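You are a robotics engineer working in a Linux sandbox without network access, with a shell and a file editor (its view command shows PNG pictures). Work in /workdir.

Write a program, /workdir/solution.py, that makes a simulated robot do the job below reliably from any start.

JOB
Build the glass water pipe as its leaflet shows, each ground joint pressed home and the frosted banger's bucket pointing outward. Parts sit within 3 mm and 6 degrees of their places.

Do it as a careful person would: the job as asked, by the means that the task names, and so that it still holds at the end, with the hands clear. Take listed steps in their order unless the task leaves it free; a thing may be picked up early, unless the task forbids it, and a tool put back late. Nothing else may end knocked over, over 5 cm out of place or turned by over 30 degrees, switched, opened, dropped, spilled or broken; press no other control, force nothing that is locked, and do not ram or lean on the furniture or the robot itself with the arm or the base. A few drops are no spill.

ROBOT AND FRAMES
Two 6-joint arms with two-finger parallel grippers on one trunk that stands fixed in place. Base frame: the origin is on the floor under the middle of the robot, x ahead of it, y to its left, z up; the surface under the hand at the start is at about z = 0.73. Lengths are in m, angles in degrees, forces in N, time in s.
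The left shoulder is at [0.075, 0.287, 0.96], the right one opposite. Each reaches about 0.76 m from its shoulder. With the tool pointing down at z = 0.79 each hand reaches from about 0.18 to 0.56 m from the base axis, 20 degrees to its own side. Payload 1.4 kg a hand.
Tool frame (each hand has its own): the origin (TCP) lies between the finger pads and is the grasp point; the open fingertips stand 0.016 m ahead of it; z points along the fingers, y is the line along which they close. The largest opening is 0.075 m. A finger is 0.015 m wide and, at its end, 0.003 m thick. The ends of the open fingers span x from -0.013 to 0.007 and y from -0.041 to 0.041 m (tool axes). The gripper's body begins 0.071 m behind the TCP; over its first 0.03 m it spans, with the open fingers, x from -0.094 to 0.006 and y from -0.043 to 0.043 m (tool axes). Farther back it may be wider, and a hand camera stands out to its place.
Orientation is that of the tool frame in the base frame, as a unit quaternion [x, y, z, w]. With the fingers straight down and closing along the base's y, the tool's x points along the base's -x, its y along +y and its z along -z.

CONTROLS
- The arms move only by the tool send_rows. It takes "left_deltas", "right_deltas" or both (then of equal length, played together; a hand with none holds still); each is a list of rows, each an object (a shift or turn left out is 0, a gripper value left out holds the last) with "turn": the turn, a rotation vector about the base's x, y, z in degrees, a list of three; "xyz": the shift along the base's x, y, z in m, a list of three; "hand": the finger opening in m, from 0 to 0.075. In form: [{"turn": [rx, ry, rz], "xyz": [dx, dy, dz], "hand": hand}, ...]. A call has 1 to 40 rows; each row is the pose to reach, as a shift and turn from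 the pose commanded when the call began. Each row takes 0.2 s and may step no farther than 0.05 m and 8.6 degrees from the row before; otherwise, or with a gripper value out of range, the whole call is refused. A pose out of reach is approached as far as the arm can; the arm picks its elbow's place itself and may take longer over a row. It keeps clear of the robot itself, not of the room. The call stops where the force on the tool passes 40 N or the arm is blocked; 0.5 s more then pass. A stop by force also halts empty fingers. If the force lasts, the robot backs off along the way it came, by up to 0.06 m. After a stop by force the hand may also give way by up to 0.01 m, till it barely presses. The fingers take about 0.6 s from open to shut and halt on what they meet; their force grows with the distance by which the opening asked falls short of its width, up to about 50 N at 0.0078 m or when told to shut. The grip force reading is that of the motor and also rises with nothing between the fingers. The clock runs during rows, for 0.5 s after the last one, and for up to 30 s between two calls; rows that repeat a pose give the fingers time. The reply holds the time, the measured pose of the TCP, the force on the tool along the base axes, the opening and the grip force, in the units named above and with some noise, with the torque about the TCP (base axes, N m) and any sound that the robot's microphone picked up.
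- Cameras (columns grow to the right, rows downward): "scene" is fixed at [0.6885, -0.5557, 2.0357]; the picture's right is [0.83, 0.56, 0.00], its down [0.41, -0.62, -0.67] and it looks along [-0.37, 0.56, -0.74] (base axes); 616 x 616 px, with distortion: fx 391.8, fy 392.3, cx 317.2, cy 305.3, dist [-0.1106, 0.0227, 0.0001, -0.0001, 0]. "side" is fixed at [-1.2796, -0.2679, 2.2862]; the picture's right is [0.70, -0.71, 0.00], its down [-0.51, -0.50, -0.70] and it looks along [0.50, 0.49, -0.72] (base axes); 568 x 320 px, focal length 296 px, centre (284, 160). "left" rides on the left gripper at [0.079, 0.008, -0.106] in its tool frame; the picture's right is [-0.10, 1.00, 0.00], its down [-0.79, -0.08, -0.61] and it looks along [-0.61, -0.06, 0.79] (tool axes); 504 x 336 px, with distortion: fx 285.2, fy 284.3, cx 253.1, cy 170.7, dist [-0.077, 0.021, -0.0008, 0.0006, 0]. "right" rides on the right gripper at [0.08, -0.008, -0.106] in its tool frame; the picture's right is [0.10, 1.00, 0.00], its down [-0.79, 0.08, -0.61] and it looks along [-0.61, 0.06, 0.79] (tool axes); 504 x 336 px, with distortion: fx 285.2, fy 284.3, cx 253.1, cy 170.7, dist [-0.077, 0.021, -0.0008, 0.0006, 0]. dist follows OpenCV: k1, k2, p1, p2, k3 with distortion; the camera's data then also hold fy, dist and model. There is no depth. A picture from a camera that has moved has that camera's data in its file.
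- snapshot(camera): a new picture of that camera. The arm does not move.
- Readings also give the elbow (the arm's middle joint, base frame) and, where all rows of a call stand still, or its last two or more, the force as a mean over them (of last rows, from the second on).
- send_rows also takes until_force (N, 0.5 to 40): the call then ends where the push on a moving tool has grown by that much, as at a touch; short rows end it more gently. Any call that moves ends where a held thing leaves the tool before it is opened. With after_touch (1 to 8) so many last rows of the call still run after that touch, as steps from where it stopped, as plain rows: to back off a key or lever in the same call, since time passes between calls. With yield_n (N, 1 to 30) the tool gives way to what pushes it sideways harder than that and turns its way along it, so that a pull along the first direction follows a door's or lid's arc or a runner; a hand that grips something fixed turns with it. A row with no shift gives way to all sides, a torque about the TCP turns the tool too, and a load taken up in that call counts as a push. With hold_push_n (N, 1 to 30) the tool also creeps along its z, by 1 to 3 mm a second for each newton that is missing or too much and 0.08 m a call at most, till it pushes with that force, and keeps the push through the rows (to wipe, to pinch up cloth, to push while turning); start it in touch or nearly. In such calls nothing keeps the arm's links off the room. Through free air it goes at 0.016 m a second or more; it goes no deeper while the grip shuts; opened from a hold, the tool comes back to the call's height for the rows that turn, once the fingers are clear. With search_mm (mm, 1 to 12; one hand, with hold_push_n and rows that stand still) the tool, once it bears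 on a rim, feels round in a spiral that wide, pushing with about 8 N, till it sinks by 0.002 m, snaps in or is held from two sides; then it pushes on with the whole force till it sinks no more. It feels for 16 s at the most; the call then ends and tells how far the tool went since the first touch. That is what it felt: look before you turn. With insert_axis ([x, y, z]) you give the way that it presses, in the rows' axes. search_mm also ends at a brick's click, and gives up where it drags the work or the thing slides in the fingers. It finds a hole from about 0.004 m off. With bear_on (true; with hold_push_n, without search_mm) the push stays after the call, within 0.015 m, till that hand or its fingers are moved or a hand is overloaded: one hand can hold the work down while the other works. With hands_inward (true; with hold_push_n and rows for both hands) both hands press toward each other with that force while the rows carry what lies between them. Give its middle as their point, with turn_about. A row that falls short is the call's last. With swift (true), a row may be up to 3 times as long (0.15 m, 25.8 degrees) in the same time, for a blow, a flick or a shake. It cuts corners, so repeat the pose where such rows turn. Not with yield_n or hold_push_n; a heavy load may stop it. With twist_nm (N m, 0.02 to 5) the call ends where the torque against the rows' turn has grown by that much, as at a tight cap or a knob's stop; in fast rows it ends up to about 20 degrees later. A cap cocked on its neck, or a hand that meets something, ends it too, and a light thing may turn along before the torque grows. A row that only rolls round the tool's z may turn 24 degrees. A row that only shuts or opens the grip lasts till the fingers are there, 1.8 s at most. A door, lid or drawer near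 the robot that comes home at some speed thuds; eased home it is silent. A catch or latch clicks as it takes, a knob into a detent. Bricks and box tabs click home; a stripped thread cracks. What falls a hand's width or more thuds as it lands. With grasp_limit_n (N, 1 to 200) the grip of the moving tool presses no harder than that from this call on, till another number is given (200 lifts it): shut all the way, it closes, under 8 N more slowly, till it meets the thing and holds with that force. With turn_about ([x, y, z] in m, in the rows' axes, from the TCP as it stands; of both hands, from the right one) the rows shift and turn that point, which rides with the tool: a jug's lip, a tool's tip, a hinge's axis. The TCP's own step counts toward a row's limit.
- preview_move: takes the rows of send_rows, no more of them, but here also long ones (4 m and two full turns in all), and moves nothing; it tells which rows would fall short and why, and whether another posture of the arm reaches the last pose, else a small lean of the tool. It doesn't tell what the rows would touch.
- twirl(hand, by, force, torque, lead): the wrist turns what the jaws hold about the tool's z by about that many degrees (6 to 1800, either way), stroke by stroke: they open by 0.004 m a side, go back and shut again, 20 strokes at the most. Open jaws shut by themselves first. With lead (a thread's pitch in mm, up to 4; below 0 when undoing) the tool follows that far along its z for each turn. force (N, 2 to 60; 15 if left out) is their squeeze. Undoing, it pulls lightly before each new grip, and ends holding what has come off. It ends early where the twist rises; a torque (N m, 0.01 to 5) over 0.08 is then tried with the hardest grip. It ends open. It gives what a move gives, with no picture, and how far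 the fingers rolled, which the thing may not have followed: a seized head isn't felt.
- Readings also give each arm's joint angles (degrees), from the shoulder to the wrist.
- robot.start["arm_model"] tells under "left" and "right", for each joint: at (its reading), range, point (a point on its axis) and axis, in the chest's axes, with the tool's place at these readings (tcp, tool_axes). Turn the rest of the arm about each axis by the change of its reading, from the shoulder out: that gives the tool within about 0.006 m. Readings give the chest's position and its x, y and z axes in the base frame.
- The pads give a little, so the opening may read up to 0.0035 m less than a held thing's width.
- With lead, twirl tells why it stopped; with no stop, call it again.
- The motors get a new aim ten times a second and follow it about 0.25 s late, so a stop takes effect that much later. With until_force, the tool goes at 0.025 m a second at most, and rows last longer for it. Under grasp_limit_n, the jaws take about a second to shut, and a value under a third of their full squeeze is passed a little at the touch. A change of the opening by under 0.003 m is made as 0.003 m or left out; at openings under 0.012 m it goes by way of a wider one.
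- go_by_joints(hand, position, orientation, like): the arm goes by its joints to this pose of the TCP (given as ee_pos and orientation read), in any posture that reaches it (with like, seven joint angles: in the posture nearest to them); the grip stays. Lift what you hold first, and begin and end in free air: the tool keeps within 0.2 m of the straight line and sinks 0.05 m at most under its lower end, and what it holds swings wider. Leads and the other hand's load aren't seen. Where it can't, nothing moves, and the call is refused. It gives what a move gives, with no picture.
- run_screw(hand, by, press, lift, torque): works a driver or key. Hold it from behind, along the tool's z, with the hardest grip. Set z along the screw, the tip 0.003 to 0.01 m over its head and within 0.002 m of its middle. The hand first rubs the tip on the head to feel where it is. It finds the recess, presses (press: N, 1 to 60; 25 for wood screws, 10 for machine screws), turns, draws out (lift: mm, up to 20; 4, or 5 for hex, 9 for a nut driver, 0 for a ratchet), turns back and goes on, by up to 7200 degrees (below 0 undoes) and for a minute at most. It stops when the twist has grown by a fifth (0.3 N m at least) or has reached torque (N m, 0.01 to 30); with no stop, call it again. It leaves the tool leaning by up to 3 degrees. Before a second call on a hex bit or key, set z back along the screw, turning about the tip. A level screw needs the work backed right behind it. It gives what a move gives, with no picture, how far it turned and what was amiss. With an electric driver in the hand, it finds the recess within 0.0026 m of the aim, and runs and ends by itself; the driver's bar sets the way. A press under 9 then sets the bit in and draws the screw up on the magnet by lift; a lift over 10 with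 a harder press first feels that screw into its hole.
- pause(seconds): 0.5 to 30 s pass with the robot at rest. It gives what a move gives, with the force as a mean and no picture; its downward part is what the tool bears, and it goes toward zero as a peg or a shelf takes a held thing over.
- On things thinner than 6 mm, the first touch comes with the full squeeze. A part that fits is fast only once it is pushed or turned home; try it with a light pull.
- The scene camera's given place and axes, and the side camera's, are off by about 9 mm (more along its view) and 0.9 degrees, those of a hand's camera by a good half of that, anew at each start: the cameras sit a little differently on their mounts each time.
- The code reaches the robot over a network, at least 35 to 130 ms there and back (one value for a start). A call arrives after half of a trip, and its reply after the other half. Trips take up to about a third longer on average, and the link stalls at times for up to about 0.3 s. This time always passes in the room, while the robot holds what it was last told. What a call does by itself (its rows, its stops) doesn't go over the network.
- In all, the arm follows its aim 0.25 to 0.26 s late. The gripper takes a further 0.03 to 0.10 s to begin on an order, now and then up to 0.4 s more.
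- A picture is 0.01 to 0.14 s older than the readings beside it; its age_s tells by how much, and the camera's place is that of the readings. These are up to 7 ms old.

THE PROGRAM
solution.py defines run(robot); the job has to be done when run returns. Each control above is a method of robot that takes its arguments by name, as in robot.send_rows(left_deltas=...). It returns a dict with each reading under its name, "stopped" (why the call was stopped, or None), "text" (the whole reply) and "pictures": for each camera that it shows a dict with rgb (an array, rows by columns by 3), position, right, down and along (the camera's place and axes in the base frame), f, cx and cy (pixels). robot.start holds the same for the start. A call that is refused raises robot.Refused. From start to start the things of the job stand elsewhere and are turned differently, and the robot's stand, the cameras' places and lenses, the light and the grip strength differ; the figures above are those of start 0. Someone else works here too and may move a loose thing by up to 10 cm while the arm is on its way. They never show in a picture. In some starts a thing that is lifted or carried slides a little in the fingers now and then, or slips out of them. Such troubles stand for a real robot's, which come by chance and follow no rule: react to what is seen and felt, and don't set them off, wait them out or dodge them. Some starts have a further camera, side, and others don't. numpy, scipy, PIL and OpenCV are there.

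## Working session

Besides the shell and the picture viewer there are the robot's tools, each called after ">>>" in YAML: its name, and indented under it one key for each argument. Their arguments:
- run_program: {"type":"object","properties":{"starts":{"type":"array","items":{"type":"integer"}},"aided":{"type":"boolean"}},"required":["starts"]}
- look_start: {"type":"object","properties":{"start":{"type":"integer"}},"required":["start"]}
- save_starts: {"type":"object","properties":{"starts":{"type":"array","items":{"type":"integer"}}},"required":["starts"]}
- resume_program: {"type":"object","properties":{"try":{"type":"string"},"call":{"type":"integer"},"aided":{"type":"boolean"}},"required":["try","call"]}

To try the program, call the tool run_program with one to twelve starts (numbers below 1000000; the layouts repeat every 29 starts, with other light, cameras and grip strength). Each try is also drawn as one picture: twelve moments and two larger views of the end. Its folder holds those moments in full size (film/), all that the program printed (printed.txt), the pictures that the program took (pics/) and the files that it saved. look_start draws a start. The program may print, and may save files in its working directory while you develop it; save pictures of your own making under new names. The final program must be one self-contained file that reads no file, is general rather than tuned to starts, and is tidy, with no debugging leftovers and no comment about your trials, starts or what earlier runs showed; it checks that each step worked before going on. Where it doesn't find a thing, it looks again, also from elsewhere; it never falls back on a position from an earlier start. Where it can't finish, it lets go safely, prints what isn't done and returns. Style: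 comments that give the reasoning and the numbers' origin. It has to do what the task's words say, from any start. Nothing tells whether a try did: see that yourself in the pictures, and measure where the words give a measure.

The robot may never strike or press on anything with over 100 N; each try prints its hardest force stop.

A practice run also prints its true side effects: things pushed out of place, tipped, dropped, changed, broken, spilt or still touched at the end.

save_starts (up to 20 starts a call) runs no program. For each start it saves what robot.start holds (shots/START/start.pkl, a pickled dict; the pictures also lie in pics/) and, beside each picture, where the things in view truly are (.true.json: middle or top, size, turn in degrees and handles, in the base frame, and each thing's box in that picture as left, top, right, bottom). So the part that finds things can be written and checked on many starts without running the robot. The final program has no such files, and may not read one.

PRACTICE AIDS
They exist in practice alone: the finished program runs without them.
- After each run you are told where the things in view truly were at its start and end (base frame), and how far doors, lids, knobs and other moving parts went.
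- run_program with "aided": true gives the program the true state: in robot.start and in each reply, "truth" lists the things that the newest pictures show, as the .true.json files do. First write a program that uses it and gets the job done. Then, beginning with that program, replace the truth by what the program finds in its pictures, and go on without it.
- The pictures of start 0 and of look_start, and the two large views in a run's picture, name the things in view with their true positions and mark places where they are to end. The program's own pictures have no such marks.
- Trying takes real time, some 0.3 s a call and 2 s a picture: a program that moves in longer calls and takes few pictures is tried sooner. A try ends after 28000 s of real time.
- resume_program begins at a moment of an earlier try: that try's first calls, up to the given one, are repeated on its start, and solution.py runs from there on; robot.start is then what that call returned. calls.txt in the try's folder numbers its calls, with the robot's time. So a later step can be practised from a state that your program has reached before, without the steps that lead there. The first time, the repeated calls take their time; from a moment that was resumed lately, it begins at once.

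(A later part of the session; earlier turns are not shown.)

>>> run_program:
  starts: [1017,1023,1031,1015,1016,1020,1021,1029,1030,1038,1043,1026]
  aided: true

```text
start 1017: the program ran to its end; ended at 1084 s after 721 calls; force stops 0; side effects: pipe mouthpiece is still touched; picture: runs/017_start1017/film.png
truly, at the start (base frame, m): honeycomb diffuser middle [0.443, 0.205, 0.757], turned -108.0 degrees; banger liner middle [0.495, -0.228, 0.752], turned -95.0 degrees; bubble cap middle [0.489, -0.296, 0.771], turned -95.0 degrees; long downstem middle [0.561, 0.168, 0.774], turned -108.0 degrees; reclaim catcher middle [0.619, -0.24, 0.771], turned -95.0 degrees; blue chamber middle [0.606, -0.375, 0.778], turned -95.0 degrees; small ash catcher middle [0.582, 0.233, 0.777], turned -108.0 degrees; frosted banger middle [0.555, -0.259, 0.765], turned -95.0 degrees; short downstem middle [0.502, 0.187, 0.766], turned -108.0 degrees; green chamber middle [0.602, 0.298, 0.778], turned -108.0 degrees; round bowl middle [0.523, 0.252, 0.762], turned -107.0 degrees; straight mouthpiece middle [0.612, -0.308, 0.787], turned -95.0 degrees; first bamboo rack middle [0.523, 0.252, 0.744], turned -108.0 degrees; second bamboo rack middle [0.551, -0.302, 0.744], turned -95.0 degrees
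truly, at the end (base frame, m): banger liner middle [0.549, -0.154, 0.881], turned -93.0 degrees; bubble cap middle [0.55, -0.154, 0.911], turned -78.0 degrees; bowl lid middle [0.549, 0.051, 0.95], turned -138.0 degrees; long downstem middle [0.549, 0.05, 0.793], turned -120.0 degrees; reclaim catcher middle [0.549, -0.11, 0.821], turned -79.0 degrees; blue chamber middle [0.549, -0.03, 0.835], turned -77.0 degrees; small ash catcher middle [0.549, 0.05, 0.852], turned -133.0 degrees; frosted banger middle [0.548, -0.135, 0.861], turned -91.0 degrees; short downstem middle [0.549, 0.05, 0.884], turned -117.0 degrees; green chamber middle [0.549, -0.03, 0.895], turned -149.0 degrees; round bowl middle [0.549, 0.05, 0.92], turned -129.0 degrees; straight mouthpiece middle [0.548, -0.039, 1.006], turned -58.0 degrees; pipe base middle [0.549, -0.03, 0.772], turned -90.0 degrees; second bamboo rack middle [0.551, -0.302, 0.744], turned -95.0 degrees; pipe leaflet middle [0.817, -0.06, 0.863], turned -96.0 degrees; first bamboo rack middle [0.522, 0.252, 0.744], turned -107.0 degrees
321 second diffuser: second diffuser not found
409 banger liner: banger liner not found
701 bowl lid: bowl lid not found
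721 ABORT
721 left ['bowl lid', 'straight mouthpiece'] clock 1084 cpu 142 real 1689 pics 261

start 1023: the program ran to its end; ended at 1198 s after 744 calls; force stops 0; side effects: none; picture: runs/017_start1023/film.png
truly, at the start (base frame, m): honeycomb diffuser middle [0.433, 0.263, 0.757], turned -77.0 degrees; honeycomb diffuser middle [0.418, -0.253, 0.757], turned -95.0 degrees; banger liner middle [0.43, -0.118, 0.752], turned -95.0 degrees; bubble cap middle [0.424, -0.186, 0.771], turned -95.0 degrees; bowl lid middle [0.418, 0.329, 0.764], turned -77.0 degrees; long downstem middle [0.554, 0.29, 0.774], turned -77.0 degrees; reclaim catcher middle [0.554, -0.13, 0.771], turned -95.0 degrees; blue chamber middle [0.541, -0.265, 0.778], turned -95.0 degrees; small ash catcher middle [0.538, 0.357, 0.777], turned -77.0 degrees; frosted banger middle [0.49, -0.148, 0.765], turned -95.0 degrees; short downstem middle [0.493, 0.277, 0.766], turned -77.0 degrees; green chamber middle [0.523, 0.423, 0.778], turned -77.0 degrees; round bowl middle [0.478, 0.343, 0.762], turned -77.0 degrees; straight mouthpiece middle [0.547, -0.197, 0.787], turned -95.0 degrees; second bamboo rack middle [0.486, -0.191, 0.744], turned -95.0 degrees; pipe base middle [0.498, 0.07, 0.772], turned -90.0 degrees
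truly, at the end (base frame, m): banger liner middle [0.562, -0.04, 0.881], turned -73.0 degrees; bubble cap middle [0.562, -0.04, 0.911], turned -81.0 degrees; bowl lid middle [0.503, 0.154, 0.95], turned -93.0 degrees; long downstem middle [0.503, 0.155, 0.793], turned -69.0 degrees; reclaim catcher middle [0.549, 0.001, 0.821], turned -44.0 degrees; blue chamber middle [0.526, 0.078, 0.835], turned -39.0 degrees; small ash catcher middle [0.503, 0.155, 0.852], turned -90.0 degrees; frosted banger middle [0.556, -0.022, 0.861], turned -74.0 degrees; short downstem middle [0.503, 0.155, 0.884], turned -74.0 degrees; green chamber middle [0.526, 0.078, 0.895], turned -102.0 degrees; round bowl middle [0.503, 0.155, 0.92], turned -90.0 degrees; straight mouthpiece middle [0.323, 0.059, 0.749], turned -134.0 degrees; teal t-shirt middle [0.701, -0.481, 0.774], its own corners (two of the hem, then the upper outer ends) [[0.693, -0.388, 0.733], [0.72, -0.492, 0.732], [0.572, -0.401, 0.742], [0.76, -0.413, 0.731]], the middle of its top edge [0.669, -0.592, 0.734], 12% lying open; first bamboo rack middle [0.478, 0.343, 0.744], turned -77.0 degrees; second bamboo rack middle [0.49, -0.206, 0.744], turned -92.0 degrees; pipe base middle [0.526, 0.078, 0.772], turned -73.0 degrees
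587 bowl lid: bowl lid not found
626 straight mouthpiece: the base is not where it was
689 bowl lid: bowl lid not found
702 straight mouthpiece: the arm was stopped
744 ABORT
744 left ['bowl lid', 'straight mouthpiece'] clock 1197 cpu 211 real 1863 pics 261

start 1031: the program ran to its end; ended at 494 s after 294 calls; force stops 0; side effects: none; picture: runs/017_start1031/film.png
truly, at the start (base frame, m): honeycomb diffuser middle [0.421, 0.258, 0.757], turned -84.0 degrees; honeycomb diffuser middle [0.45, -0.252, 0.757], turned -82.0 degrees; banger liner middle [0.431, -0.117, 0.752], turned -82.0 degrees; bubble cap middle [0.441, -0.184, 0.771], turned -82.0 degrees; bowl lid middle [0.414, 0.326, 0.764], turned -84.0 degrees; long downstem middle [0.545, 0.271, 0.774], turned -84.0 degrees; reclaim catcher middle [0.554, -0.1, 0.771], turned -82.0 degrees; blue chamber middle [0.573, -0.234, 0.778], turned -82.0 degrees; small ash catcher middle [0.538, 0.339, 0.777], turned -84.0 degrees; frosted banger middle [0.496, -0.133, 0.765], turned -82.0 degrees; short downstem middle [0.483, 0.265, 0.766], turned -84.0 degrees; green chamber middle [0.531, 0.406, 0.778], turned -84.0 degrees; round bowl middle [0.476, 0.332, 0.762], turned -84.0 degrees; straight mouthpiece middle [0.564, -0.167, 0.787], turned -82.0 degrees; first bamboo rack middle [0.476, 0.332, 0.744], turned -84.0 degrees; pipe base middle [0.498, 0.07, 0.772], turned -90.0 degrees
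truly, at the end (base frame, m): honeycomb diffuser middle [0.45, -0.252, 0.757], turned -82.0 degrees; banger liner middle [0.431, -0.117, 0.752], turned -82.0 degrees; bubble cap middle [0.441, -0.184, 0.771], turned -82.0 degrees; bowl lid middle [0.414, 0.326, 0.764], turned -84.0 degrees; long downstem middle [0.498, 0.15, 0.793], turned -106.0 degrees; reclaim catcher middle [0.498, -0.01, 0.821], turned -77.0 degrees; blue chamber middle [0.498, 0.07, 0.835], turned -45.0 degrees; small ash catcher middle [0.498, 0.15, 0.852], turned -105.0 degrees; frosted banger middle [0.268, 0.261, 0.743], turned 95.0 degrees; short downstem middle [0.483, 0.265, 0.766], turned -84.0 degrees; green chamber middle [0.531, 0.406, 0.778], turned -84.0 degrees; round bowl middle [0.476, 0.332, 0.762], turned -84.0 degrees; straight mouthpiece middle [0.564, -0.167, 0.787], turned -82.0 degrees; first bamboo rack middle [0.476, 0.332, 0.744], turned -84.0 degrees; second bamboo rack middle [0.502, -0.176, 0.744], turned -82.0 degrees; pipe base middle [0.498, 0.07, 0.772], turned -90.0 degrees
217 frosted banger: the base is not where it was
277 frosted banger: no grip on it is within reach
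283 frosted banger: no grip on it is within reach
288 frosted banger: no grip on it is within reach
293 frosted banger: no grip on it is within reach
294 left ['frosted banger', 'second diffuser', 'banger liner', 'short downstem', 'green chamber', 'bubble cap', 'round bowl', 'bowl lid', 'straight mouthpiece'] clock 494 cpu 73 real 769 pics 96

start 1015: the program ran to its end; ended at 1152 s after 659 calls; force stops 0; side effects: none; picture: runs/017_start1015/film.png
truly, at the start (base frame, m): honeycomb diffuser middle [0.343, 0.215, 0.757], turned -92.0 degrees; honeycomb diffuser middle [0.359, -0.321, 0.757], turned -103.0 degrees; banger liner middle [0.389, -0.188, 0.752], turned -103.0 degrees; bubble cap middle [0.374, -0.255, 0.771], turned -103.0 degrees; bowl lid middle [0.345, 0.283, 0.764], turned -92.0 degrees; long downstem middle [0.467, 0.212, 0.774], turned -92.0 degrees; reclaim catcher middle [0.499, -0.147, 0.745], turned -15.0 degrees; blue chamber middle [0.479, -0.349, 0.778], turned -103.0 degrees; small ash catcher middle [0.469, 0.28, 0.777], turned -92.0 degrees; frosted banger middle [0.444, -0.226, 0.765], turned -103.0 degrees; short downstem middle [0.405, 0.214, 0.766], turned -92.0 degrees; green chamber middle [0.471, 0.348, 0.778], turned -92.0 degrees; round bowl middle [0.407, 0.282, 0.762], turned -92.0 degrees; straight mouthpiece middle [0.495, -0.282, 0.787], turned -103.0 degrees; pipe base middle [0.448, 0.02, 0.772], turned -90.0 degrees; second bamboo rack middle [0.434, -0.269, 0.744], turned -103.0 degrees
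truly, at the end (base frame, m): honeycomb diffuser middle [0.453, 0.022, 0.871], turned -14.0 degrees; banger liner middle [0.457, -0.103, 0.881], turned -97.0 degrees; bubble cap middle [0.373, -0.255, 0.771], turned -103.0 degrees; reclaim catcher middle [0.454, -0.059, 0.821], turned 179.0 degrees; blue chamber middle [0.452, 0.021, 0.835], turned -48.0 degrees; small ash catcher middle [0.449, 0.101, 0.852], turned -116.0 degrees; frosted banger middle [0.455, -0.084, 0.861], turned -87.0 degrees; green chamber middle [0.471, 0.348, 0.778], turned -92.0 degrees; round bowl middle [0.407, 0.282, 0.762], turned -92.0 degrees; straight mouthpiece middle [0.494, -0.282, 0.787], turned -103.0 degrees; first bamboo rack middle [0.407, 0.282, 0.744], turned -92.0 degrees; second bamboo rack middle [0.434, -0.269, 0.744], turned -103.0 degrees; pipe base middle [0.452, 0.021, 0.772], turned -88.0 degrees
416 banger liner: banger liner not found
507 banger liner: banger liner not found
557 banger liner: banger liner not found
607 banger liner: banger liner not found
657 banger liner: banger liner not found
659 left ['banger liner', 'green chamber', 'bubble cap', 'round bowl', 'bowl lid', 'straight mouthpiece'] clock 1151 cpu 160 real 1605 pics 252

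start 1016: the program ran to its end; ended at 949 s after 613 calls; force stops 0; side effects: none; picture: runs/017_start1016/film.png
truly, at the start (base frame, m): honeycomb diffuser middle [0.432, 0.266, 0.757], turned -78.0 degrees; banger liner middle [0.436, -0.151, 0.752], turned -89.0 degrees; bubble cap middle [0.437, -0.219, 0.771], turned -89.0 degrees; bowl lid middle [0.417, 0.332, 0.764], turned -78.0 degrees; long downstem middle [0.574, 0.22, 0.74], turned -96.0 degrees; reclaim catcher middle [0.56, -0.149, 0.771], turned -89.0 degrees; blue chamber middle [0.562, -0.285, 0.778], turned -89.0 degrees; small ash catcher middle [0.436, 0.501, 0.748], turned 168.0 degrees; frosted banger middle [0.498, -0.175, 0.765], turned -89.0 degrees; short downstem middle [0.492, 0.279, 0.766], turned -78.0 degrees; green chamber middle [0.524, 0.425, 0.778], turned -78.0 degrees; round bowl middle [0.389, 0.447, 0.742], turned 43.0 degrees; straight mouthpiece middle [0.561, -0.217, 0.787], turned -89.0 degrees; first bamboo rack middle [0.478, 0.345, 0.744], turned -78.0 degrees; second bamboo rack middle [0.499, -0.218, 0.744], turned -89.0 degrees
truly, at the end (base frame, m): honeycomb diffuser middle [0.482, 0.063, 0.81], turned -118.0 degrees; honeycomb diffuser middle [0.438, -0.287, 0.757], turned -89.0 degrees; banger liner middle [0.436, -0.151, 0.752], turned -89.0 degrees; bubble cap middle [0.437, -0.219, 0.771], turned -89.0 degrees; bowl lid middle [0.417, 0.332, 0.764], turned -78.0 degrees; long downstem middle [0.477, 0.142, 0.793], turned 167.0 degrees; reclaim catcher middle [0.487, -0.018, 0.821], turned -43.0 degrees; blue chamber middle [0.562, -0.285, 0.778], turned -89.0 degrees; small ash catcher middle [0.436, 0.501, 0.748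], turned 168.0 degrees; frosted banger middle [0.498, -0.175, 0.765], turned -89.0 degrees; short downstem middle [0.492, 0.279, 0.766], turned -78.0 degrees; green chamber middle [0.524, 0.425, 0.778], turned -78.0 degrees; round bowl middle [0.389, 0.447, 0.742], turned 43.0 degrees; straight mouthpiece middle [0.561, -0.217, 0.787], turned -89.0 degrees; first bamboo rack middle [0.478, 0.345, 0.744], turned -78.0 degrees; second bamboo rack middle [0.499, -0.218, 0.744], turned -89.0 degrees
165 long downstem: the push was stopped
303 long downstem: it has not gone home
417 long downstem: it has not gone home
509 long downstem: something is in the hand's way
612 long downstem: it has not gone home
613 left ['long downstem', 'blue chamber', 'frosted banger', 'small ash catcher', 'second diffuser', 'banger liner', 'short downstem', 'green chamber', 'bubble cap', 'round bowl', 'bowl lid', 'straight mouthpiece'] clock 949 cpu 111 real 1510 pics 137

start 1020: the program ran to its end; ended at 1018 s after 746 calls; force stops 0; side effects: pipe blue is still touched; picture: runs/017_start1020/film.png
truly, at the start (base frame, m): honeycomb diffuser middle [0.431, 0.271, 0.757], turned -90.0 degrees; honeycomb diffuser middle [0.416, -0.272, 0.757], turned -95.0 degrees; banger liner middle [0.428, -0.136, 0.752], turned -95.0 degrees; bubble cap middle [0.422, -0.204, 0.771], turned -95.0 degrees; bowl lid middle [0.43, 0.339, 0.764], turned -90.0 degrees; long downstem middle [0.568, 0.223, 0.74], turned -113.0 degrees; reclaim catcher middle [0.552, -0.147, 0.771], turned -95.0 degrees; blue chamber middle [0.54, -0.282, 0.778], turned -95.0 degrees; small ash catcher middle [0.554, 0.34, 0.777], turned -90.0 degrees; frosted banger middle [0.494,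 -0.111, 0.764], turned -67.0 degrees; short downstem middle [0.326, 0.461, 0.741], turned -29.0 degrees; green chamber middle [0.553, 0.408, 0.778], turned -90.0 degrees; round bowl middle [0.492, 0.339, 0.762], turned -90.0 degrees; straight mouthpiece middle [0.546, -0.214, 0.787], turned -95.0 degrees; second bamboo rack middle [0.484, -0.209, 0.744], turned -95.0 degrees; pipe base middle [0.498, 0.07, 0.772], turned -90.0 degrees
truly, at the end (base frame, m): honeycomb diffuser middle [0.5, 0.084, 0.818], turned 178.0 degrees; bowl lid middle [0.43, 0.339, 0.764], turned -90.0 degrees; long downstem middle [0.5, 0.151, 0.793], turned -172.0 degrees; reclaim catcher middle [0.499, -0.009, 0.821], turned -56.0 degrees; blue chamber middle [0.501, 0.073, 0.865], turned -109.0 degrees; small ash catcher middle [0.5, 0.151, 0.852], turned -118.0 degrees; frosted banger middle [0.499, -0.034, 0.861], turned -90.0 degrees; short downstem middle [0.326, 0.461, 0.741], turned -29.0 degrees; green chamber middle [0.553, 0.408, 0.778], turned -90.0 degrees; round bowl middle [0.492, 0.339, 0.762], turned -90.0 degrees; straight mouthpiece middle [0.546, -0.214, 0.787], turned -95.0 degrees; pipe base middle [0.5, 0.071, 0.772], turned -90.0 degrees; second bamboo rack middle [0.484, -0.209, 0.744], turned -95.0 degrees; pipe leaflet middle [0.721, -0.033, 0.863], turned -95.0 degrees; first bamboo rack middle [0.492, 0.339, 0.744], turned -90.0 degrees
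165 long downstem: the base is not where it was
384 blue chamber: its foot did not find the socket
601 blue chamber: its foot did not find the socket
746 ABORT
746 left ['blue chamber', 'second diffuser', 'banger liner', 'short downstem', 'green chamber', 'bubble cap', 'round bowl', 'bowl lid', 'straight mouthpiece'] clock 1017 cpu 188 real 1745 pics 261

start 1021: the program ran to its end; ended at 977 s after 660 calls; force stops 0; side effects: none; picture: runs/017_start1021/film.png
truly, at the start (base frame, m): honeycomb diffuser middle [0.286, 0.221, 0.757], turned -92.0 degrees; honeycomb diffuser middle [0.317, -0.288, 0.757], turned -91.0 degrees; banger liner middle [0.32, -0.152, 0.752], turned -91.0 degrees; bubble cap middle [0.319, -0.22, 0.771], turned -91.0 degrees; bowl lid middle [0.289, 0.289, 0.764], turned -92.0 degrees; long downstem middle [0.41, 0.217, 0.774], turned -92.0 degrees; reclaim catcher middle [0.444, -0.154, 0.771], turned -91.0 degrees; blue chamber middle [0.441, -0.29, 0.778], turned -91.0 degrees; small ash catcher middle [0.353, 0.458, 0.748], turned -128.0 degrees; frosted banger middle [0.382, -0.178, 0.765], turned -91.0 degrees; short downstem middle [0.348, 0.219, 0.766], turned -92.0 degrees; green chamber middle [0.415, 0.353, 0.778], turned -92.0 degrees; round bowl middle [0.351, 0.287, 0.762], turned -92.0 degrees; straight mouthpiece middle [0.443, -0.222, 0.787], turned -91.0 degrees; second bamboo rack middle [0.381, -0.221, 0.744], turned -91.0 degrees; pipe base middle [0.398, 0.02, 0.772], turned -90.0 degrees
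truly, at the end (base frame, m): banger liner middle [0.398, -0.104, 0.881], turned -29.0 degrees; bubble cap middle [0.398, -0.104, 0.911], turned -95.0 degrees; bowl lid middle [0.399, 0.1, 0.95], turned 132.0 degrees; long downstem middle [0.399, 0.1, 0.793], turned -120.0 degrees; reclaim catcher middle [0.398, -0.06, 0.821], turned -104.0 degrees; blue chamber middle [0.398, 0.02, 0.835], turned -56.0 degrees; small ash catcher middle [0.399, 0.1, 0.852], turned 72.0 degrees; frosted banger middle [0.398, -0.085, 0.861], turned -90.0 degrees; short downstem middle [0.399, 0.1, 0.884], turned -113.0 degrees; green chamber middle [0.398, 0.02, 0.895], turned -134.0 degrees; round bowl middle [0.399, 0.1, 0.92], turned -127.0 degrees; straight mouthpiece middle [0.398, 0.02, 0.964], turned -60.0 degrees; first bamboo rack middle [0.35, 0.287, 0.744], turned -92.0 degrees; second bamboo rack middle [0.381, -0.221, 0.744], turned -91.0 degrees; pipe base middle [0.398, 0.02, 0.772], turned -90.0 degrees; teal t-shirt middle [0.601, -0.532, 0.773], its own corners (two of the hem, then the upper outer ends) [[0.593, -0.438, 0.733], [0.62, -0.542, 0.732], [0.471, -0.452, 0.742], [0.66, -0.463, 0.731]], the middle of its top edge [0.569, -0.642, 0.734], 12% lying open
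200 small ash catcher: it is not where it was
565 bowl lid: bowl lid not found
653 bowl lid: bowl lid not found
660 left [] clock 976 cpu 136 real 1635 pics 239

start 1029: the program ran to its end; ended at 996 s after 629 calls; force stops 0; side effects: none; picture: runs/017_start1029/film.png
truly, at the start (base frame, m): honeycomb diffuser middle [0.283, 0.155, 0.757], turned -79.0 degrees; honeycomb diffuser middle [0.32, -0.383, 0.757], turned -91.0 degrees; banger liner middle [0.323, -0.247, 0.752], turned -91.0 degrees; bubble cap middle [0.322, -0.315, 0.771], turned -91.0 degrees; bowl lid middle [0.27, 0.222, 0.764], turned -79.0 degrees; long downstem middle [0.405, 0.179, 0.774], turned -79.0 degrees; reclaim catcher middle [0.519, -0.207, 0.745], turned -60.0 degrees; blue chamber middle [0.444, -0.386, 0.778], turned -91.0 degrees; small ash catcher middle [0.392, 0.245, 0.777], turned -79.0 degrees; frosted banger middle [0.399, -0.219, 0.764], turned -96.0 degrees; short downstem middle [0.344, 0.167, 0.766], turned -79.0 degrees; green chamber middle [0.379, 0.312, 0.778], turned -79.0 degrees; round bowl middle [0.331, 0.234, 0.762], turned -79.0 degrees; straight mouthpiece middle [0.446, -0.318, 0.787], turned -91.0 degrees; second bamboo rack middle [0.384, -0.316, 0.744], turned -91.0 degrees; pipe base middle [0.398, -0.03, 0.772], turned -90.0 degrees
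truly, at the end (base frame, m): banger liner middle [0.399, -0.154, 0.881], turned -81.0 degrees; bubble cap middle [0.4, -0.153, 0.911], turned -120.0 degrees; bowl lid middle [0.27, 0.222, 0.764], turned -79.0 degrees; long downstem middle [0.398, 0.05, 0.793], turned -90.0 degrees; reclaim catcher middle [0.399, -0.11, 0.821], turned 147.0 degrees; blue chamber middle [0.399, -0.03, 0.835], turned -9.0 degrees; small ash catcher middle [0.398, 0.05, 0.852], turned -117.0 degrees; frosted banger middle [0.399, -0.135, 0.861], turned -90.0 degrees; green chamber middle [0.399, -0.03, 0.895], turned -123.0 degrees; round bowl middle [0.33, 0.155, 0.771], turned 1.0 degrees; straight mouthpiece middle [0.446, -0.318, 0.787], turned -91.0 degrees; second bamboo rack middle [0.384, -0.316, 0.744], turned -91.0 degrees; first bamboo rack middle [0.331, 0.234, 0.744], turned -79.0 degrees; pipe base middle [0.399, -0.03, 0.772], turned -90.0 degrees
484 green chamber: the arm was stopped
525 round bowl: the arm was stopped on its way
601 round bowl: something is in the hand's way
610 round bowl: something is in the hand's way
619 round bowl: something is in the hand's way
628 round bowl: something is in the hand's way
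629 left ['round bowl', 'bowl lid', 'straight mouthpiece'] clock 995 cpu 150 real 1563 pics 229

start 1030: the program ran to its end; ended at 1088 s after 472 calls; force stops 0; side effects: pipe banger on the floor; picture: runs/017_start1030/film.png
truly, at the start (base frame, m): honeycomb diffuser middle [0.443, 0.238, 0.757], turned -90.0 degrees; honeycomb diffuser middle [0.421, -0.267, 0.757], turned -98.0 degrees; banger liner middle [0.376, -0.079, 0.743], turned -143.0 degrees; bubble cap middle [0.431, -0.199, 0.771], turned -98.0 degrees; bowl lid middle [0.443, 0.306, 0.764], turned -90.0 degrees; long downstem middle [0.347, 0.23, 0.74], turned -159.0 degrees; reclaim catcher middle [0.366, -0.133, 0.745], turned 91.0 degrees; blue chamber middle [0.543, -0.285, 0.778], turned -98.0 degrees; small ash catcher middle [0.567, 0.306, 0.777], turned -90.0 degrees; frosted banger middle [0.498, -0.165, 0.765], turned -98.0 degrees; short downstem middle [0.505, 0.238, 0.766], turned -90.0 degrees; green chamber middle [0.567, 0.374, 0.778], turned -90.0 degrees; round bowl middle [0.505, 0.306, 0.762], turned -90.0 degrees; straight mouthpiece middle [0.553, -0.217, 0.787], turned -98.0 degrees; first bamboo rack middle [0.505, 0.306, 0.744], turned -90.0 degrees; second bamboo rack middle [0.492, -0.208, 0.744], turned -98.0 degrees
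truly, at the end (base frame, m): honeycomb diffuser middle [0.421, -0.267, 0.757], turned -98.0 degrees; banger liner middle [0.376, -0.079, 0.743], turned -143.0 degrees; bubble cap middle [0.431, -0.199, 0.771], turned -98.0 degrees; long downstem middle [0.499, 0.15, 0.793], turned 150.0 degrees; reclaim catcher middle [0.501, -0.01, 0.821], turned 173.0 degrees; blue chamber middle [0.5, 0.07, 0.835], turned -62.0 degrees; small ash catcher middle [0.499, 0.15, 0.852], turned -114.0 degrees; frosted banger middle [0.151, 0.226, 0.013], turned 77.0 degrees; short downstem middle [0.505, 0.238, 0.766], turned -90.0 degrees; green chamber middle [0.567, 0.374, 0.778], turned -90.0 degrees; round bowl middle [0.505, 0.306, 0.762], turned -90.0 degrees; straight mouthpiece middle [0.553, -0.217, 0.787], turned -98.0 degrees; first bamboo rack middle [0.505, 0.306, 0.744], turned -90.0 degrees; second bamboo rack middle [0.492, -0.208, 0.744], turned -98.0 degrees; pipe base middle [0.5, 0.07, 0.772], turned -89.0 degrees
249 frosted banger: the base is not where it was
332 frosted banger: frosted banger not found
378 frosted banger: frosted banger not found
424 frosted banger: frosted banger not found
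470 frosted banger: frosted banger not found
472 left ['frosted banger', 'second diffuser', 'banger liner', 'short downstem', 'green chamber', 'bubble cap', 'round bowl', 'bowl lid', 'straight mouthpiece'] clock 1087 cpu 344 real 1620 pics 181

start 1038: the program ran to its end; ended at 1272 s after 750 calls; force stops 0; side effects: none; picture: runs/017_start1038/film.png
truly, at the start (base frame, m): honeycomb diffuser middle [0.382, 0.188, 0.757], turned -90.0 degrees; honeycomb diffuser middle [0.366, -0.373, 0.757], turned -90.0 degrees; banger liner middle [0.366, -0.237, 0.752], turned -90.0 degrees; bubble cap middle [0.366, -0.305, 0.771], turned -90.0 degrees; bowl lid middle [0.382, 0.256, 0.764], turned -90.0 degrees; long downstem middle [0.506, 0.188, 0.774], turned -90.0 degrees; reclaim catcher middle [0.31, -0.092, 0.745], turned 160.0 degrees; blue chamber middle [0.49, -0.373, 0.778], turned -90.0 degrees; small ash catcher middle [0.506, 0.256, 0.777], turned -90.0 degrees; frosted banger middle [0.428, -0.262, 0.765], turned -90.0 degrees; short downstem middle [0.284, 0.104, 0.741], turned 158.0 degrees; green chamber middle [0.505, 0.324, 0.778], turned -90.0 degrees; round bowl middle [0.268, 0.3, 0.742], turned 168.0 degrees; straight mouthpiece middle [0.49, -0.305, 0.787], turned -90.0 degrees; second bamboo rack middle [0.428, -0.305, 0.744], turned -90.0 degrees; pipe base middle [0.448, -0.03, 0.772], turned -90.0 degrees
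truly, at the end (base frame, m): honeycomb diffuser middle [0.45, -0.03, 0.871], turned -51.0 degrees; banger liner middle [0.449, -0.154, 0.881], turned -82.0 degrees; bubble cap middle [0.366, -0.305, 0.771], turned -90.0 degrees; bowl lid middle [0.382, 0.256, 0.764], turned -90.0 degrees; long downstem middle [0.448, 0.05, 0.793], turned -102.0 degrees; reclaim catcher middle [0.449, -0.11, 0.821], turned 19.0 degrees; blue chamber middle [0.448, -0.03, 0.835], turned -18.0 degrees; small ash catcher middle [0.448, 0.05, 0.852], turned -118.0 degrees; frosted banger middle [0.449, -0.134, 0.861], turned -90.0 degrees; short downstem middle [0.481, -0.34, 0.769], turned -90.0 degrees; green chamber middle [0.505, 0.324, 0.778], turned -90.0 degrees; round bowl middle [0.268, 0.3, 0.742], turned 168.0 degrees; straight mouthpiece middle [0.49, -0.305, 0.787], turned -90.0 degrees; second bamboo rack middle [0.428, -0.305, 0.744], turned -90.0 degrees; first bamboo rack middle [0.444, 0.256, 0.744], turned -90.0 degrees; pipe base middle [0.448, -0.03, 0.772], turned -90.0 degrees
117 reclaim catcher: the base is not where it was
490 banger liner: banger liner not found
532 short downstem: the base is not where it was
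617 short downstem: the base is not where it was
674 short downstem: the base is not where it was
711 short downstem: there is no clear way
745 short downstem: there is no clear way
750 left ['short downstem', 'green chamber', 'bubble cap', 'round bowl', 'bowl lid', 'straight mouthpiece'] clock 1272 cpu 190 real 1883 pics 249

start 1043: the program ran to its end; ended at 630 s after 398 calls; force stops 0; side effects: none; picture: runs/017_start1043/film.png
truly, at the start (base frame, m): honeycomb diffuser middle [0.407, 0.22, 0.74], turned -74.0 degrees; honeycomb diffuser middle [0.427, -0.275, 0.757], turned -93.0 degrees; banger liner middle [0.434, -0.139, 0.752], turned -93.0 degrees; bubble cap middle [0.43, -0.207, 0.771], turned -93.0 degrees; bowl lid middle [0.457, 0.357, 0.764], turned -86.0 degrees; reclaim catcher middle [0.557, -0.146, 0.771], turned -93.0 degrees; blue chamber middle [0.551, -0.281, 0.778], turned -93.0 degrees; small ash catcher middle [0.381, 0.418, 0.769], turned -82.0 degrees; frosted banger middle [0.494, -0.167, 0.765], turned -93.0 degrees; short downstem middle [0.523, 0.293, 0.766], turned -86.0 degrees; green chamber middle [0.576, 0.433, 0.778], turned -86.0 degrees; round bowl middle [0.519, 0.361, 0.762], turned -86.0 degrees; straight mouthpiece middle [0.554, -0.213, 0.787], turned -93.0 degrees; first bamboo rack middle [0.519, 0.361, 0.744], turned -86.0 degrees; second bamboo rack middle [0.492, -0.21, 0.744], turned -93.0 degrees
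truly, at the end (base frame, m): honeycomb diffuser middle [0.477, 0.07, 0.812], turned 171.0 degrees; honeycomb diffuser middle [0.427, -0.275, 0.757], turned -93.0 degrees; banger liner middle [0.434, -0.139, 0.752], turned -93.0 degrees; bubble cap middle [0.43, -0.207, 0.771], turned -93.0 degrees; long downstem middle [0.474, 0.143, 0.793], turned -103.0 degrees; reclaim catcher middle [0.48, -0.017, 0.821], turned -40.0 degrees; blue chamber middle [0.551, -0.281, 0.778], turned -93.0 degrees; small ash catcher middle [0.381, 0.418, 0.769], turned -82.0 degrees; frosted banger middle [0.494, -0.167, 0.765], turned -93.0 degrees; short downstem middle [0.523, 0.293, 0.766], turned -86.0 degrees; green chamber middle [0.576, 0.433, 0.778], turned -86.0 degrees; round bowl middle [0.519, 0.361, 0.762], turned -86.0 degrees; straight mouthpiece middle [0.554, -0.213, 0.787], turned -93.0 degrees; second bamboo rack middle [0.492, -0.21, 0.744], turned -93.0 degrees; first bamboo rack middle [0.519, 0.361, 0.744], turned -86.0 degrees; pipe base middle [0.477, 0.063, 0.772], turned -88.0 degrees
152 long downstem: it is not where it was
189 long downstem: the push was stopped
239 long downstem: something is in the hand's way
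289 long downstem: something is in the hand's way
397 long downstem: it has not gone home
398 left ['long downstem', 'blue chamber', 'frosted banger', 'small ash catcher', 'second diffuser', 'banger liner', 'short downstem', 'green chamber', 'bubble cap', 'round bowl', 'bowl lid', 'straight mouthpiece'] clock 630 cpu 84 real 962 pics 102

start 1026: the program ran to its end; ended at 1137 s after 707 calls; force stops 0; side effects: none; picture: runs/017_start1026/film.png
truly, at the start (base frame, m): honeycomb diffuser middle [0.313, 0.193, 0.757], turned -87.0 degrees; honeycomb diffuser middle [0.342, -0.309, 0.757], turned -88.0 degrees; banger liner middle [0.337, -0.173, 0.752], turned -88.0 degrees; bubble cap middle [0.339, -0.241, 0.771], turned -88.0 degrees; bowl lid middle [0.309, 0.26, 0.764], turned -87.0 degrees; long downstem middle [0.294, 0.367, 0.77], turned 159.0 degrees; reclaim catcher middle [0.461, -0.168, 0.771], turned -88.0 degrees; blue chamber middle [0.466, -0.304, 0.778], turned -88.0 degrees; small ash catcher middle [0.433, 0.267, 0.777], turned -87.0 degrees; frosted banger middle [0.4, -0.195, 0.765], turned -88.0 degrees; short downstem middle [0.377, 0.44, 0.741], turned 14.0 degrees; green chamber middle [0.429, 0.335, 0.778], turned -87.0 degrees; round bowl middle [0.371, 0.264, 0.762], turned -87.0 degrees; straight mouthpiece middle [0.463, -0.236, 0.787], turned -88.0 degrees; pipe base middle [0.398, 0.02, 0.772], turned -90.0 degrees; first bamboo rack middle [0.371, 0.264, 0.744], turned -87.0 degrees
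truly, at the end (base frame, m): honeycomb diffuser middle [0.407, 0.021, 0.871], turned -41.0 degrees; banger liner middle [0.396, -0.102, 0.881], turned -42.0 degrees; bubble cap middle [0.339, -0.241, 0.771], turned -88.0 degrees; bowl lid middle [0.309, 0.26, 0.764], turned -87.0 degrees; long downstem middle [0.411, 0.1, 0.793], turned 113.0 degrees; reclaim catcher middle [0.4, -0.059, 0.821], turned -52.0 degrees; blue chamber middle [0.405, 0.021, 0.835], turned -51.0 degrees; small ash catcher middle [0.411, 0.1, 0.852], turned -113.0 degrees; frosted banger middle [0.398, -0.084, 0.861], turned -94.0 degrees; short downstem middle [0.393, 0.362, 0.769], turned -61.0 degrees; green chamber middle [0.429, 0.335, 0.778], turned -87.0 degrees; round bowl middle [0.371, 0.264, 0.762], turned -87.0 degrees; straight mouthpiece middle [0.463, -0.236, 0.787], turned -88.0 degrees; first bamboo rack middle [0.371, 0.264, 0.744], turned -87.0 degrees; second bamboo rack middle [0.401, -0.238, 0.744], turned -88.0 degrees; pipe base middle [0.405, 0.021, 0.772], turned -94.0 degrees
415 short downstem: the base is not where it was
495 short downstem: it does not go down into its socket
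574 short downstem: the base is not where it was
627 short downstem: the base is not where it was
701 short downstem: the base is not where it was
707 left ['short downstem', 'green chamber', 'bubble cap', 'round bowl', 'bowl lid', 'straight mouthpiece'] clock 1136 cpu 180 real 1753 pics 239
```

```bash
cd /workdir; sed -n 53,66p /tmp/top.log; du -sh runs/017* | head -3; grep -h VISION runs/017*/log.txt | awk '{$1="";$2="";print}' | sort | uniq -c | sort -rn
```

```text
22:21:49
%Cpu(s): 58.5 us,  2.4 sy,  0.0 ni, 29.3 id,  0.0 wa,  0.0 hi,  2.4 si,  7.3 st 
MiB Mem :   3984.7 total,   1754.0 free,   1893.0 used,    572.8 buff/cache     
MiB Swap:      0.0 total,      0.0 free,      0.0 used.   2091.8 avail Mem 

  PID USER      PR  NI    VIRT    RES    SHR S  %CPU  %MEM     TIME+ COMMAND
 5098 agent     20   0  556332 171136  56712 R  98.0   4.2   0:19.74 python3.13
 5057 agent     20   0  574656 189812  56432 R  19.6   4.7   0:14.91 python3.13
    1 root      10 -10   81564  25892   9900 S   0.0   0.6   0:51.17 process_a+
    2 root      20   0       0      0      0 S   0.0   0.0   0:00.00 kthreadd
    3 root      20   0       0      0      0 S   0.0   0.0   0:00.00 pool_work+
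    4 root       0 -20       0      0      0 I   0.0   0.0   0:00.00 kworker/R+
    5 root       0 -20       0      0      0 I   0.0   0.0   0:00.00 kworker/R+
22:22:34
135M	runs/017_start1015
70M	runs/017_start1016
141M	runs/017_start1017
     69   VISION missed banger liner
     54   VISION missed bowl lid
     40   VISION missed frosted banger
     24   VISION missed second diffuser
     17   VISION missed first diffuser
      8   VISION missed long downstem
      5   VISION missed bubble cap
      2   VISION wrong frosted banger
      2   VISION missed short downstem
      1   VISION wrong round bowl
      1   VISION missed small ash catcher
```

```bash
cd /workdir && cat > fromrun.py <<'EOF'
"""assisted run -> data/*.pkl (states after the fit, checked against the truth)"""
from devload import *
def convert(run):
    R=load(run);rec=R['rec'];w=World();D=[];seen=[];why=dict(dup=0,ok=0,early=0)
    for i,e in enumerate(rec):
        if e['call']!='snapshot': continue
        j=i
        while j<len(rec) and rec[j]['call']=='snapshot': j+=1
        st=rec[j]['before'] if j<len(rec) else R['end'];restore(w,st)
        k=i
        while rec[k-1]['call']=='snapshot': k-=1
        truth=[t for x in rec[k:j] for t in x['r']['truth']];mine=e['r']['truth']
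        if not all(b.known for b in(w.base,*w.racks.values(),w.bodies['leaflet'])): why['early']+=1;continue
        side=1 if 'left' in e['pics'] else -1;cam=w.arms[side].camera;sp=[];unsure=[];bad=False
        for b in w.bodies.values():
            if b.name=='leaflet': continue
            t=truth_of(b,truth) if b.known else None
            if t is not None:
                m=truth_misfit(b,t,b.pose);tilt=angle_between(b.pose[:3,2],UP)/DEG
                if length(m[:3])>.0019 or abs(tilt-t['tilt'])>3.2 or b.lost:
                    if b.name not in SEATS and length(m[:3])>.0025: bad=True
                    unsure.append(b.name);sp.append((t['centre'],b.radius+.004))
            elif b.known and (b.lost or isinstance(b.parent,Arm)): unsure.append(b.name)
            if b.name in SEATS and (not b.known or t is None and b.lost):
                ts=[t for x in sorted(shots(R),key=lambda x:abs(x['n']-e['n']))[:12] for t in x['r']['truth'] if t['name']==TRUE_NAME.get(b.name,b.name)]
                if 'diffuser' in b.name:
                    o=w.bodies['first diffuser' if b.name[0]=='s' else 'second diffuser'];ts=[t for t in ts if not o.known or length(o.centre-t['centre'])>.01]
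                sp+=[(t['centre'],b.radius+.004) for t in ts[:1]]
        key=(side,cam,tuple(None if b.parent is None else b.parent.name for b in w.bodies.values()))
        if bad: continue
        if any(s==side and p==key[2] and length((c-cam)[:3,3])<.012 and abs(c-cam)[:3,:3].max()<.1 for s,c,p in seen): why['dup']+=1;continue
        seen.append(key);why['ok']+=1
        v=view_of(w,e);_,u,n,l,o=w.outlines(v,[b for b in w.bodies.values() if not b.lost and b.name not in unsure and b.name!='leaflet'])
        good=int((v.edges(u,n,l,2)[1]>0).sum()) if len(u) else 0
        D.append(dict(pics=e['pics'],state=st,good=good,tot=len(u),chi=0,truth=mine,loose=[],unsure=unsure,spheres=sp,n=e['n'],tag=e['tag'],least=.4))
    pickle.dump(D,open('data/%s.pkl'%run,'wb'));print(run,why,'ag %.2f'%np.median([d['good']/(d['tot']+1) for d in D]),'unsure',sum(len(d['unsure'])>0 for d in D),flush=True)
for r in sys.argv[1:]: convert(os.path.basename(r))
EOF
sed -i "s/e\['good'\]<.72\*e\['tot'\]/e['good']<e.get('least',.72)*e['tot']/; s/v=view_of(w,e,Bare);sp=\[\]/v=view_of(w,e,Bare);sp=list(e.get('spheres',[]))/" labels.py
export OMP_NUM_THREADS=1; time (python3 fromrun.py runs/017_start101* runs/017_start102[01] & python3 fromrun.py runs/017_start102[369] runs/017_start10[34]*; wait)
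```

```text
017_start1015 {'dup': 110, 'ok': 138, 'early': 4} ag 0.83 unsure 75
017_start1023 {'dup': 78, 'ok': 176, 'early': 4} ag 0.72 unsure 94
017_start1016 {'dup': 86, 'ok': 47, 'early': 4} ag 0.88 unsure 0
017_start1026 {'dup': 72, 'ok': 163, 'early': 4} ag 0.85 unsure 15
017_start1017 {'dup': 55, 'ok': 202, 'early': 4} ag 0.79 unsure 120
017_start1020 {'dup': 134, 'ok': 121, 'early': 4} ag 0.79 unsure 12
017_start1029 {'dup': 50, 'ok': 175, 'early': 4} ag 0.81 unsure 90
017_start1030 {'dup': 94, 'ok': 83, 'early': 4} ag 0.81 unsure 4
017_start1031 {'dup': 28, 'ok': 60, 'early': 8} ag 0.84 unsure 2
017_start1021 {'dup': 56, 'ok': 179, 'early': 4} ag 0.79 unsure 92
017_start1038 {'dup': 84, 'ok': 161, 'early': 4} ag 0.83 unsure 35
017_start1043 {'dup': 37, 'ok': 61, 'early': 4} ag 0.86 unsure 61
real	0m54.520s
user	1m34.753s
sys	0m0.827s
```

```bash
cd /workdir; ls; wc -l src/*.py *.py; ls data lab | head -50; nproc; free -m
```

```text
c1.py
calls.py
classic.py
data
devassist.py
devload.py
devrec.py
devsetup.py
devtask.py
devtruth.py
e8.py
export.py
fing.pkl
fromrun.py
lab
labels.py
loose1.py
mk.sh
mont.py
net
old
pics
py
runs
s10.pkl
shapecheck.py
shots
show_truth.py
showlab.py
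solution.py
solve1.py
src
start0
t_cover.py
t_d.py
t_plan.py
t_survey.py
train.py
unet.py
    13 src/00_head.py
   107 src/10_math.py
    72 src/20_kin.py
   136 src/30_solids.py
    62 src/40_kit.py
   327 src/50_world.py
   114 src/52_view.py
   305 src/55_plan.py
   117 src/60_motion.py
   195 src/65_eyes.py
   377 src/70_task.py
   628 src/90_network.py
    51 c1.py
     8 calls.py
    21 classic.py
    43 devassist.py
    41 devload.py
    30 devrec.py
    17 devsetup.py
    63 devtask.py
    25 devtruth.py
    96 e8.py
    28 export.py
    37 fromrun.py
    47 labels.py
    35 loose1.py
    14 mont.py
    18 shapecheck.py
    13 show_truth.py
     3 showlab.py
  2614 solution.py
    29 solve1.py
    17 t_cover.py
    20 t_d.py
    24 t_plan.py
    26 t_survey.py
    86 train.py
    63 unet.py
  5922 total
data:
014_start1.pkl
014_start5.pkl
015_start29.pkl
015_start33.pkl
015_start35.pkl
015_start36.pkl
015_start40.pkl
015_start41.pkl
015_start42.pkl
015_start43.pkl
015_start44.pkl
015_start48.pkl
015_start50.pkl
015_start51.pkl
017_start1015.pkl
017_start1016.pkl
017_start1017.pkl
017_start1020.pkl
017_start1021.pkl
017_start1023.pkl
017_start1026.pkl
017_start1029.pkl
017_start1030.pkl
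017_start1031.pkl
017_start1038.pkl
017_start1043.pkl

lab:
014_start1_000.png
014_start1_001.png
014_start1_002.png
014_start1_003.png
014_start1_004.png
014_start1_005.png
014_start1_006.png
014_start1_007.png
014_start1_008.png
014_start1_009.png
014_start1_010.png
014_start1_011.png
014_start1_012.png
014_start1_013.png
014_start1_014.png
014_start1_015.png
014_start1_016.png
014_start1_017.png
014_start1_018.png
014_start1_019.png
014_start1_020.png
2
               total        used        free      shared  buff/cache   available
Mem:            3984         389        2393          13        1448        3594
Swap:              0           0           0
```

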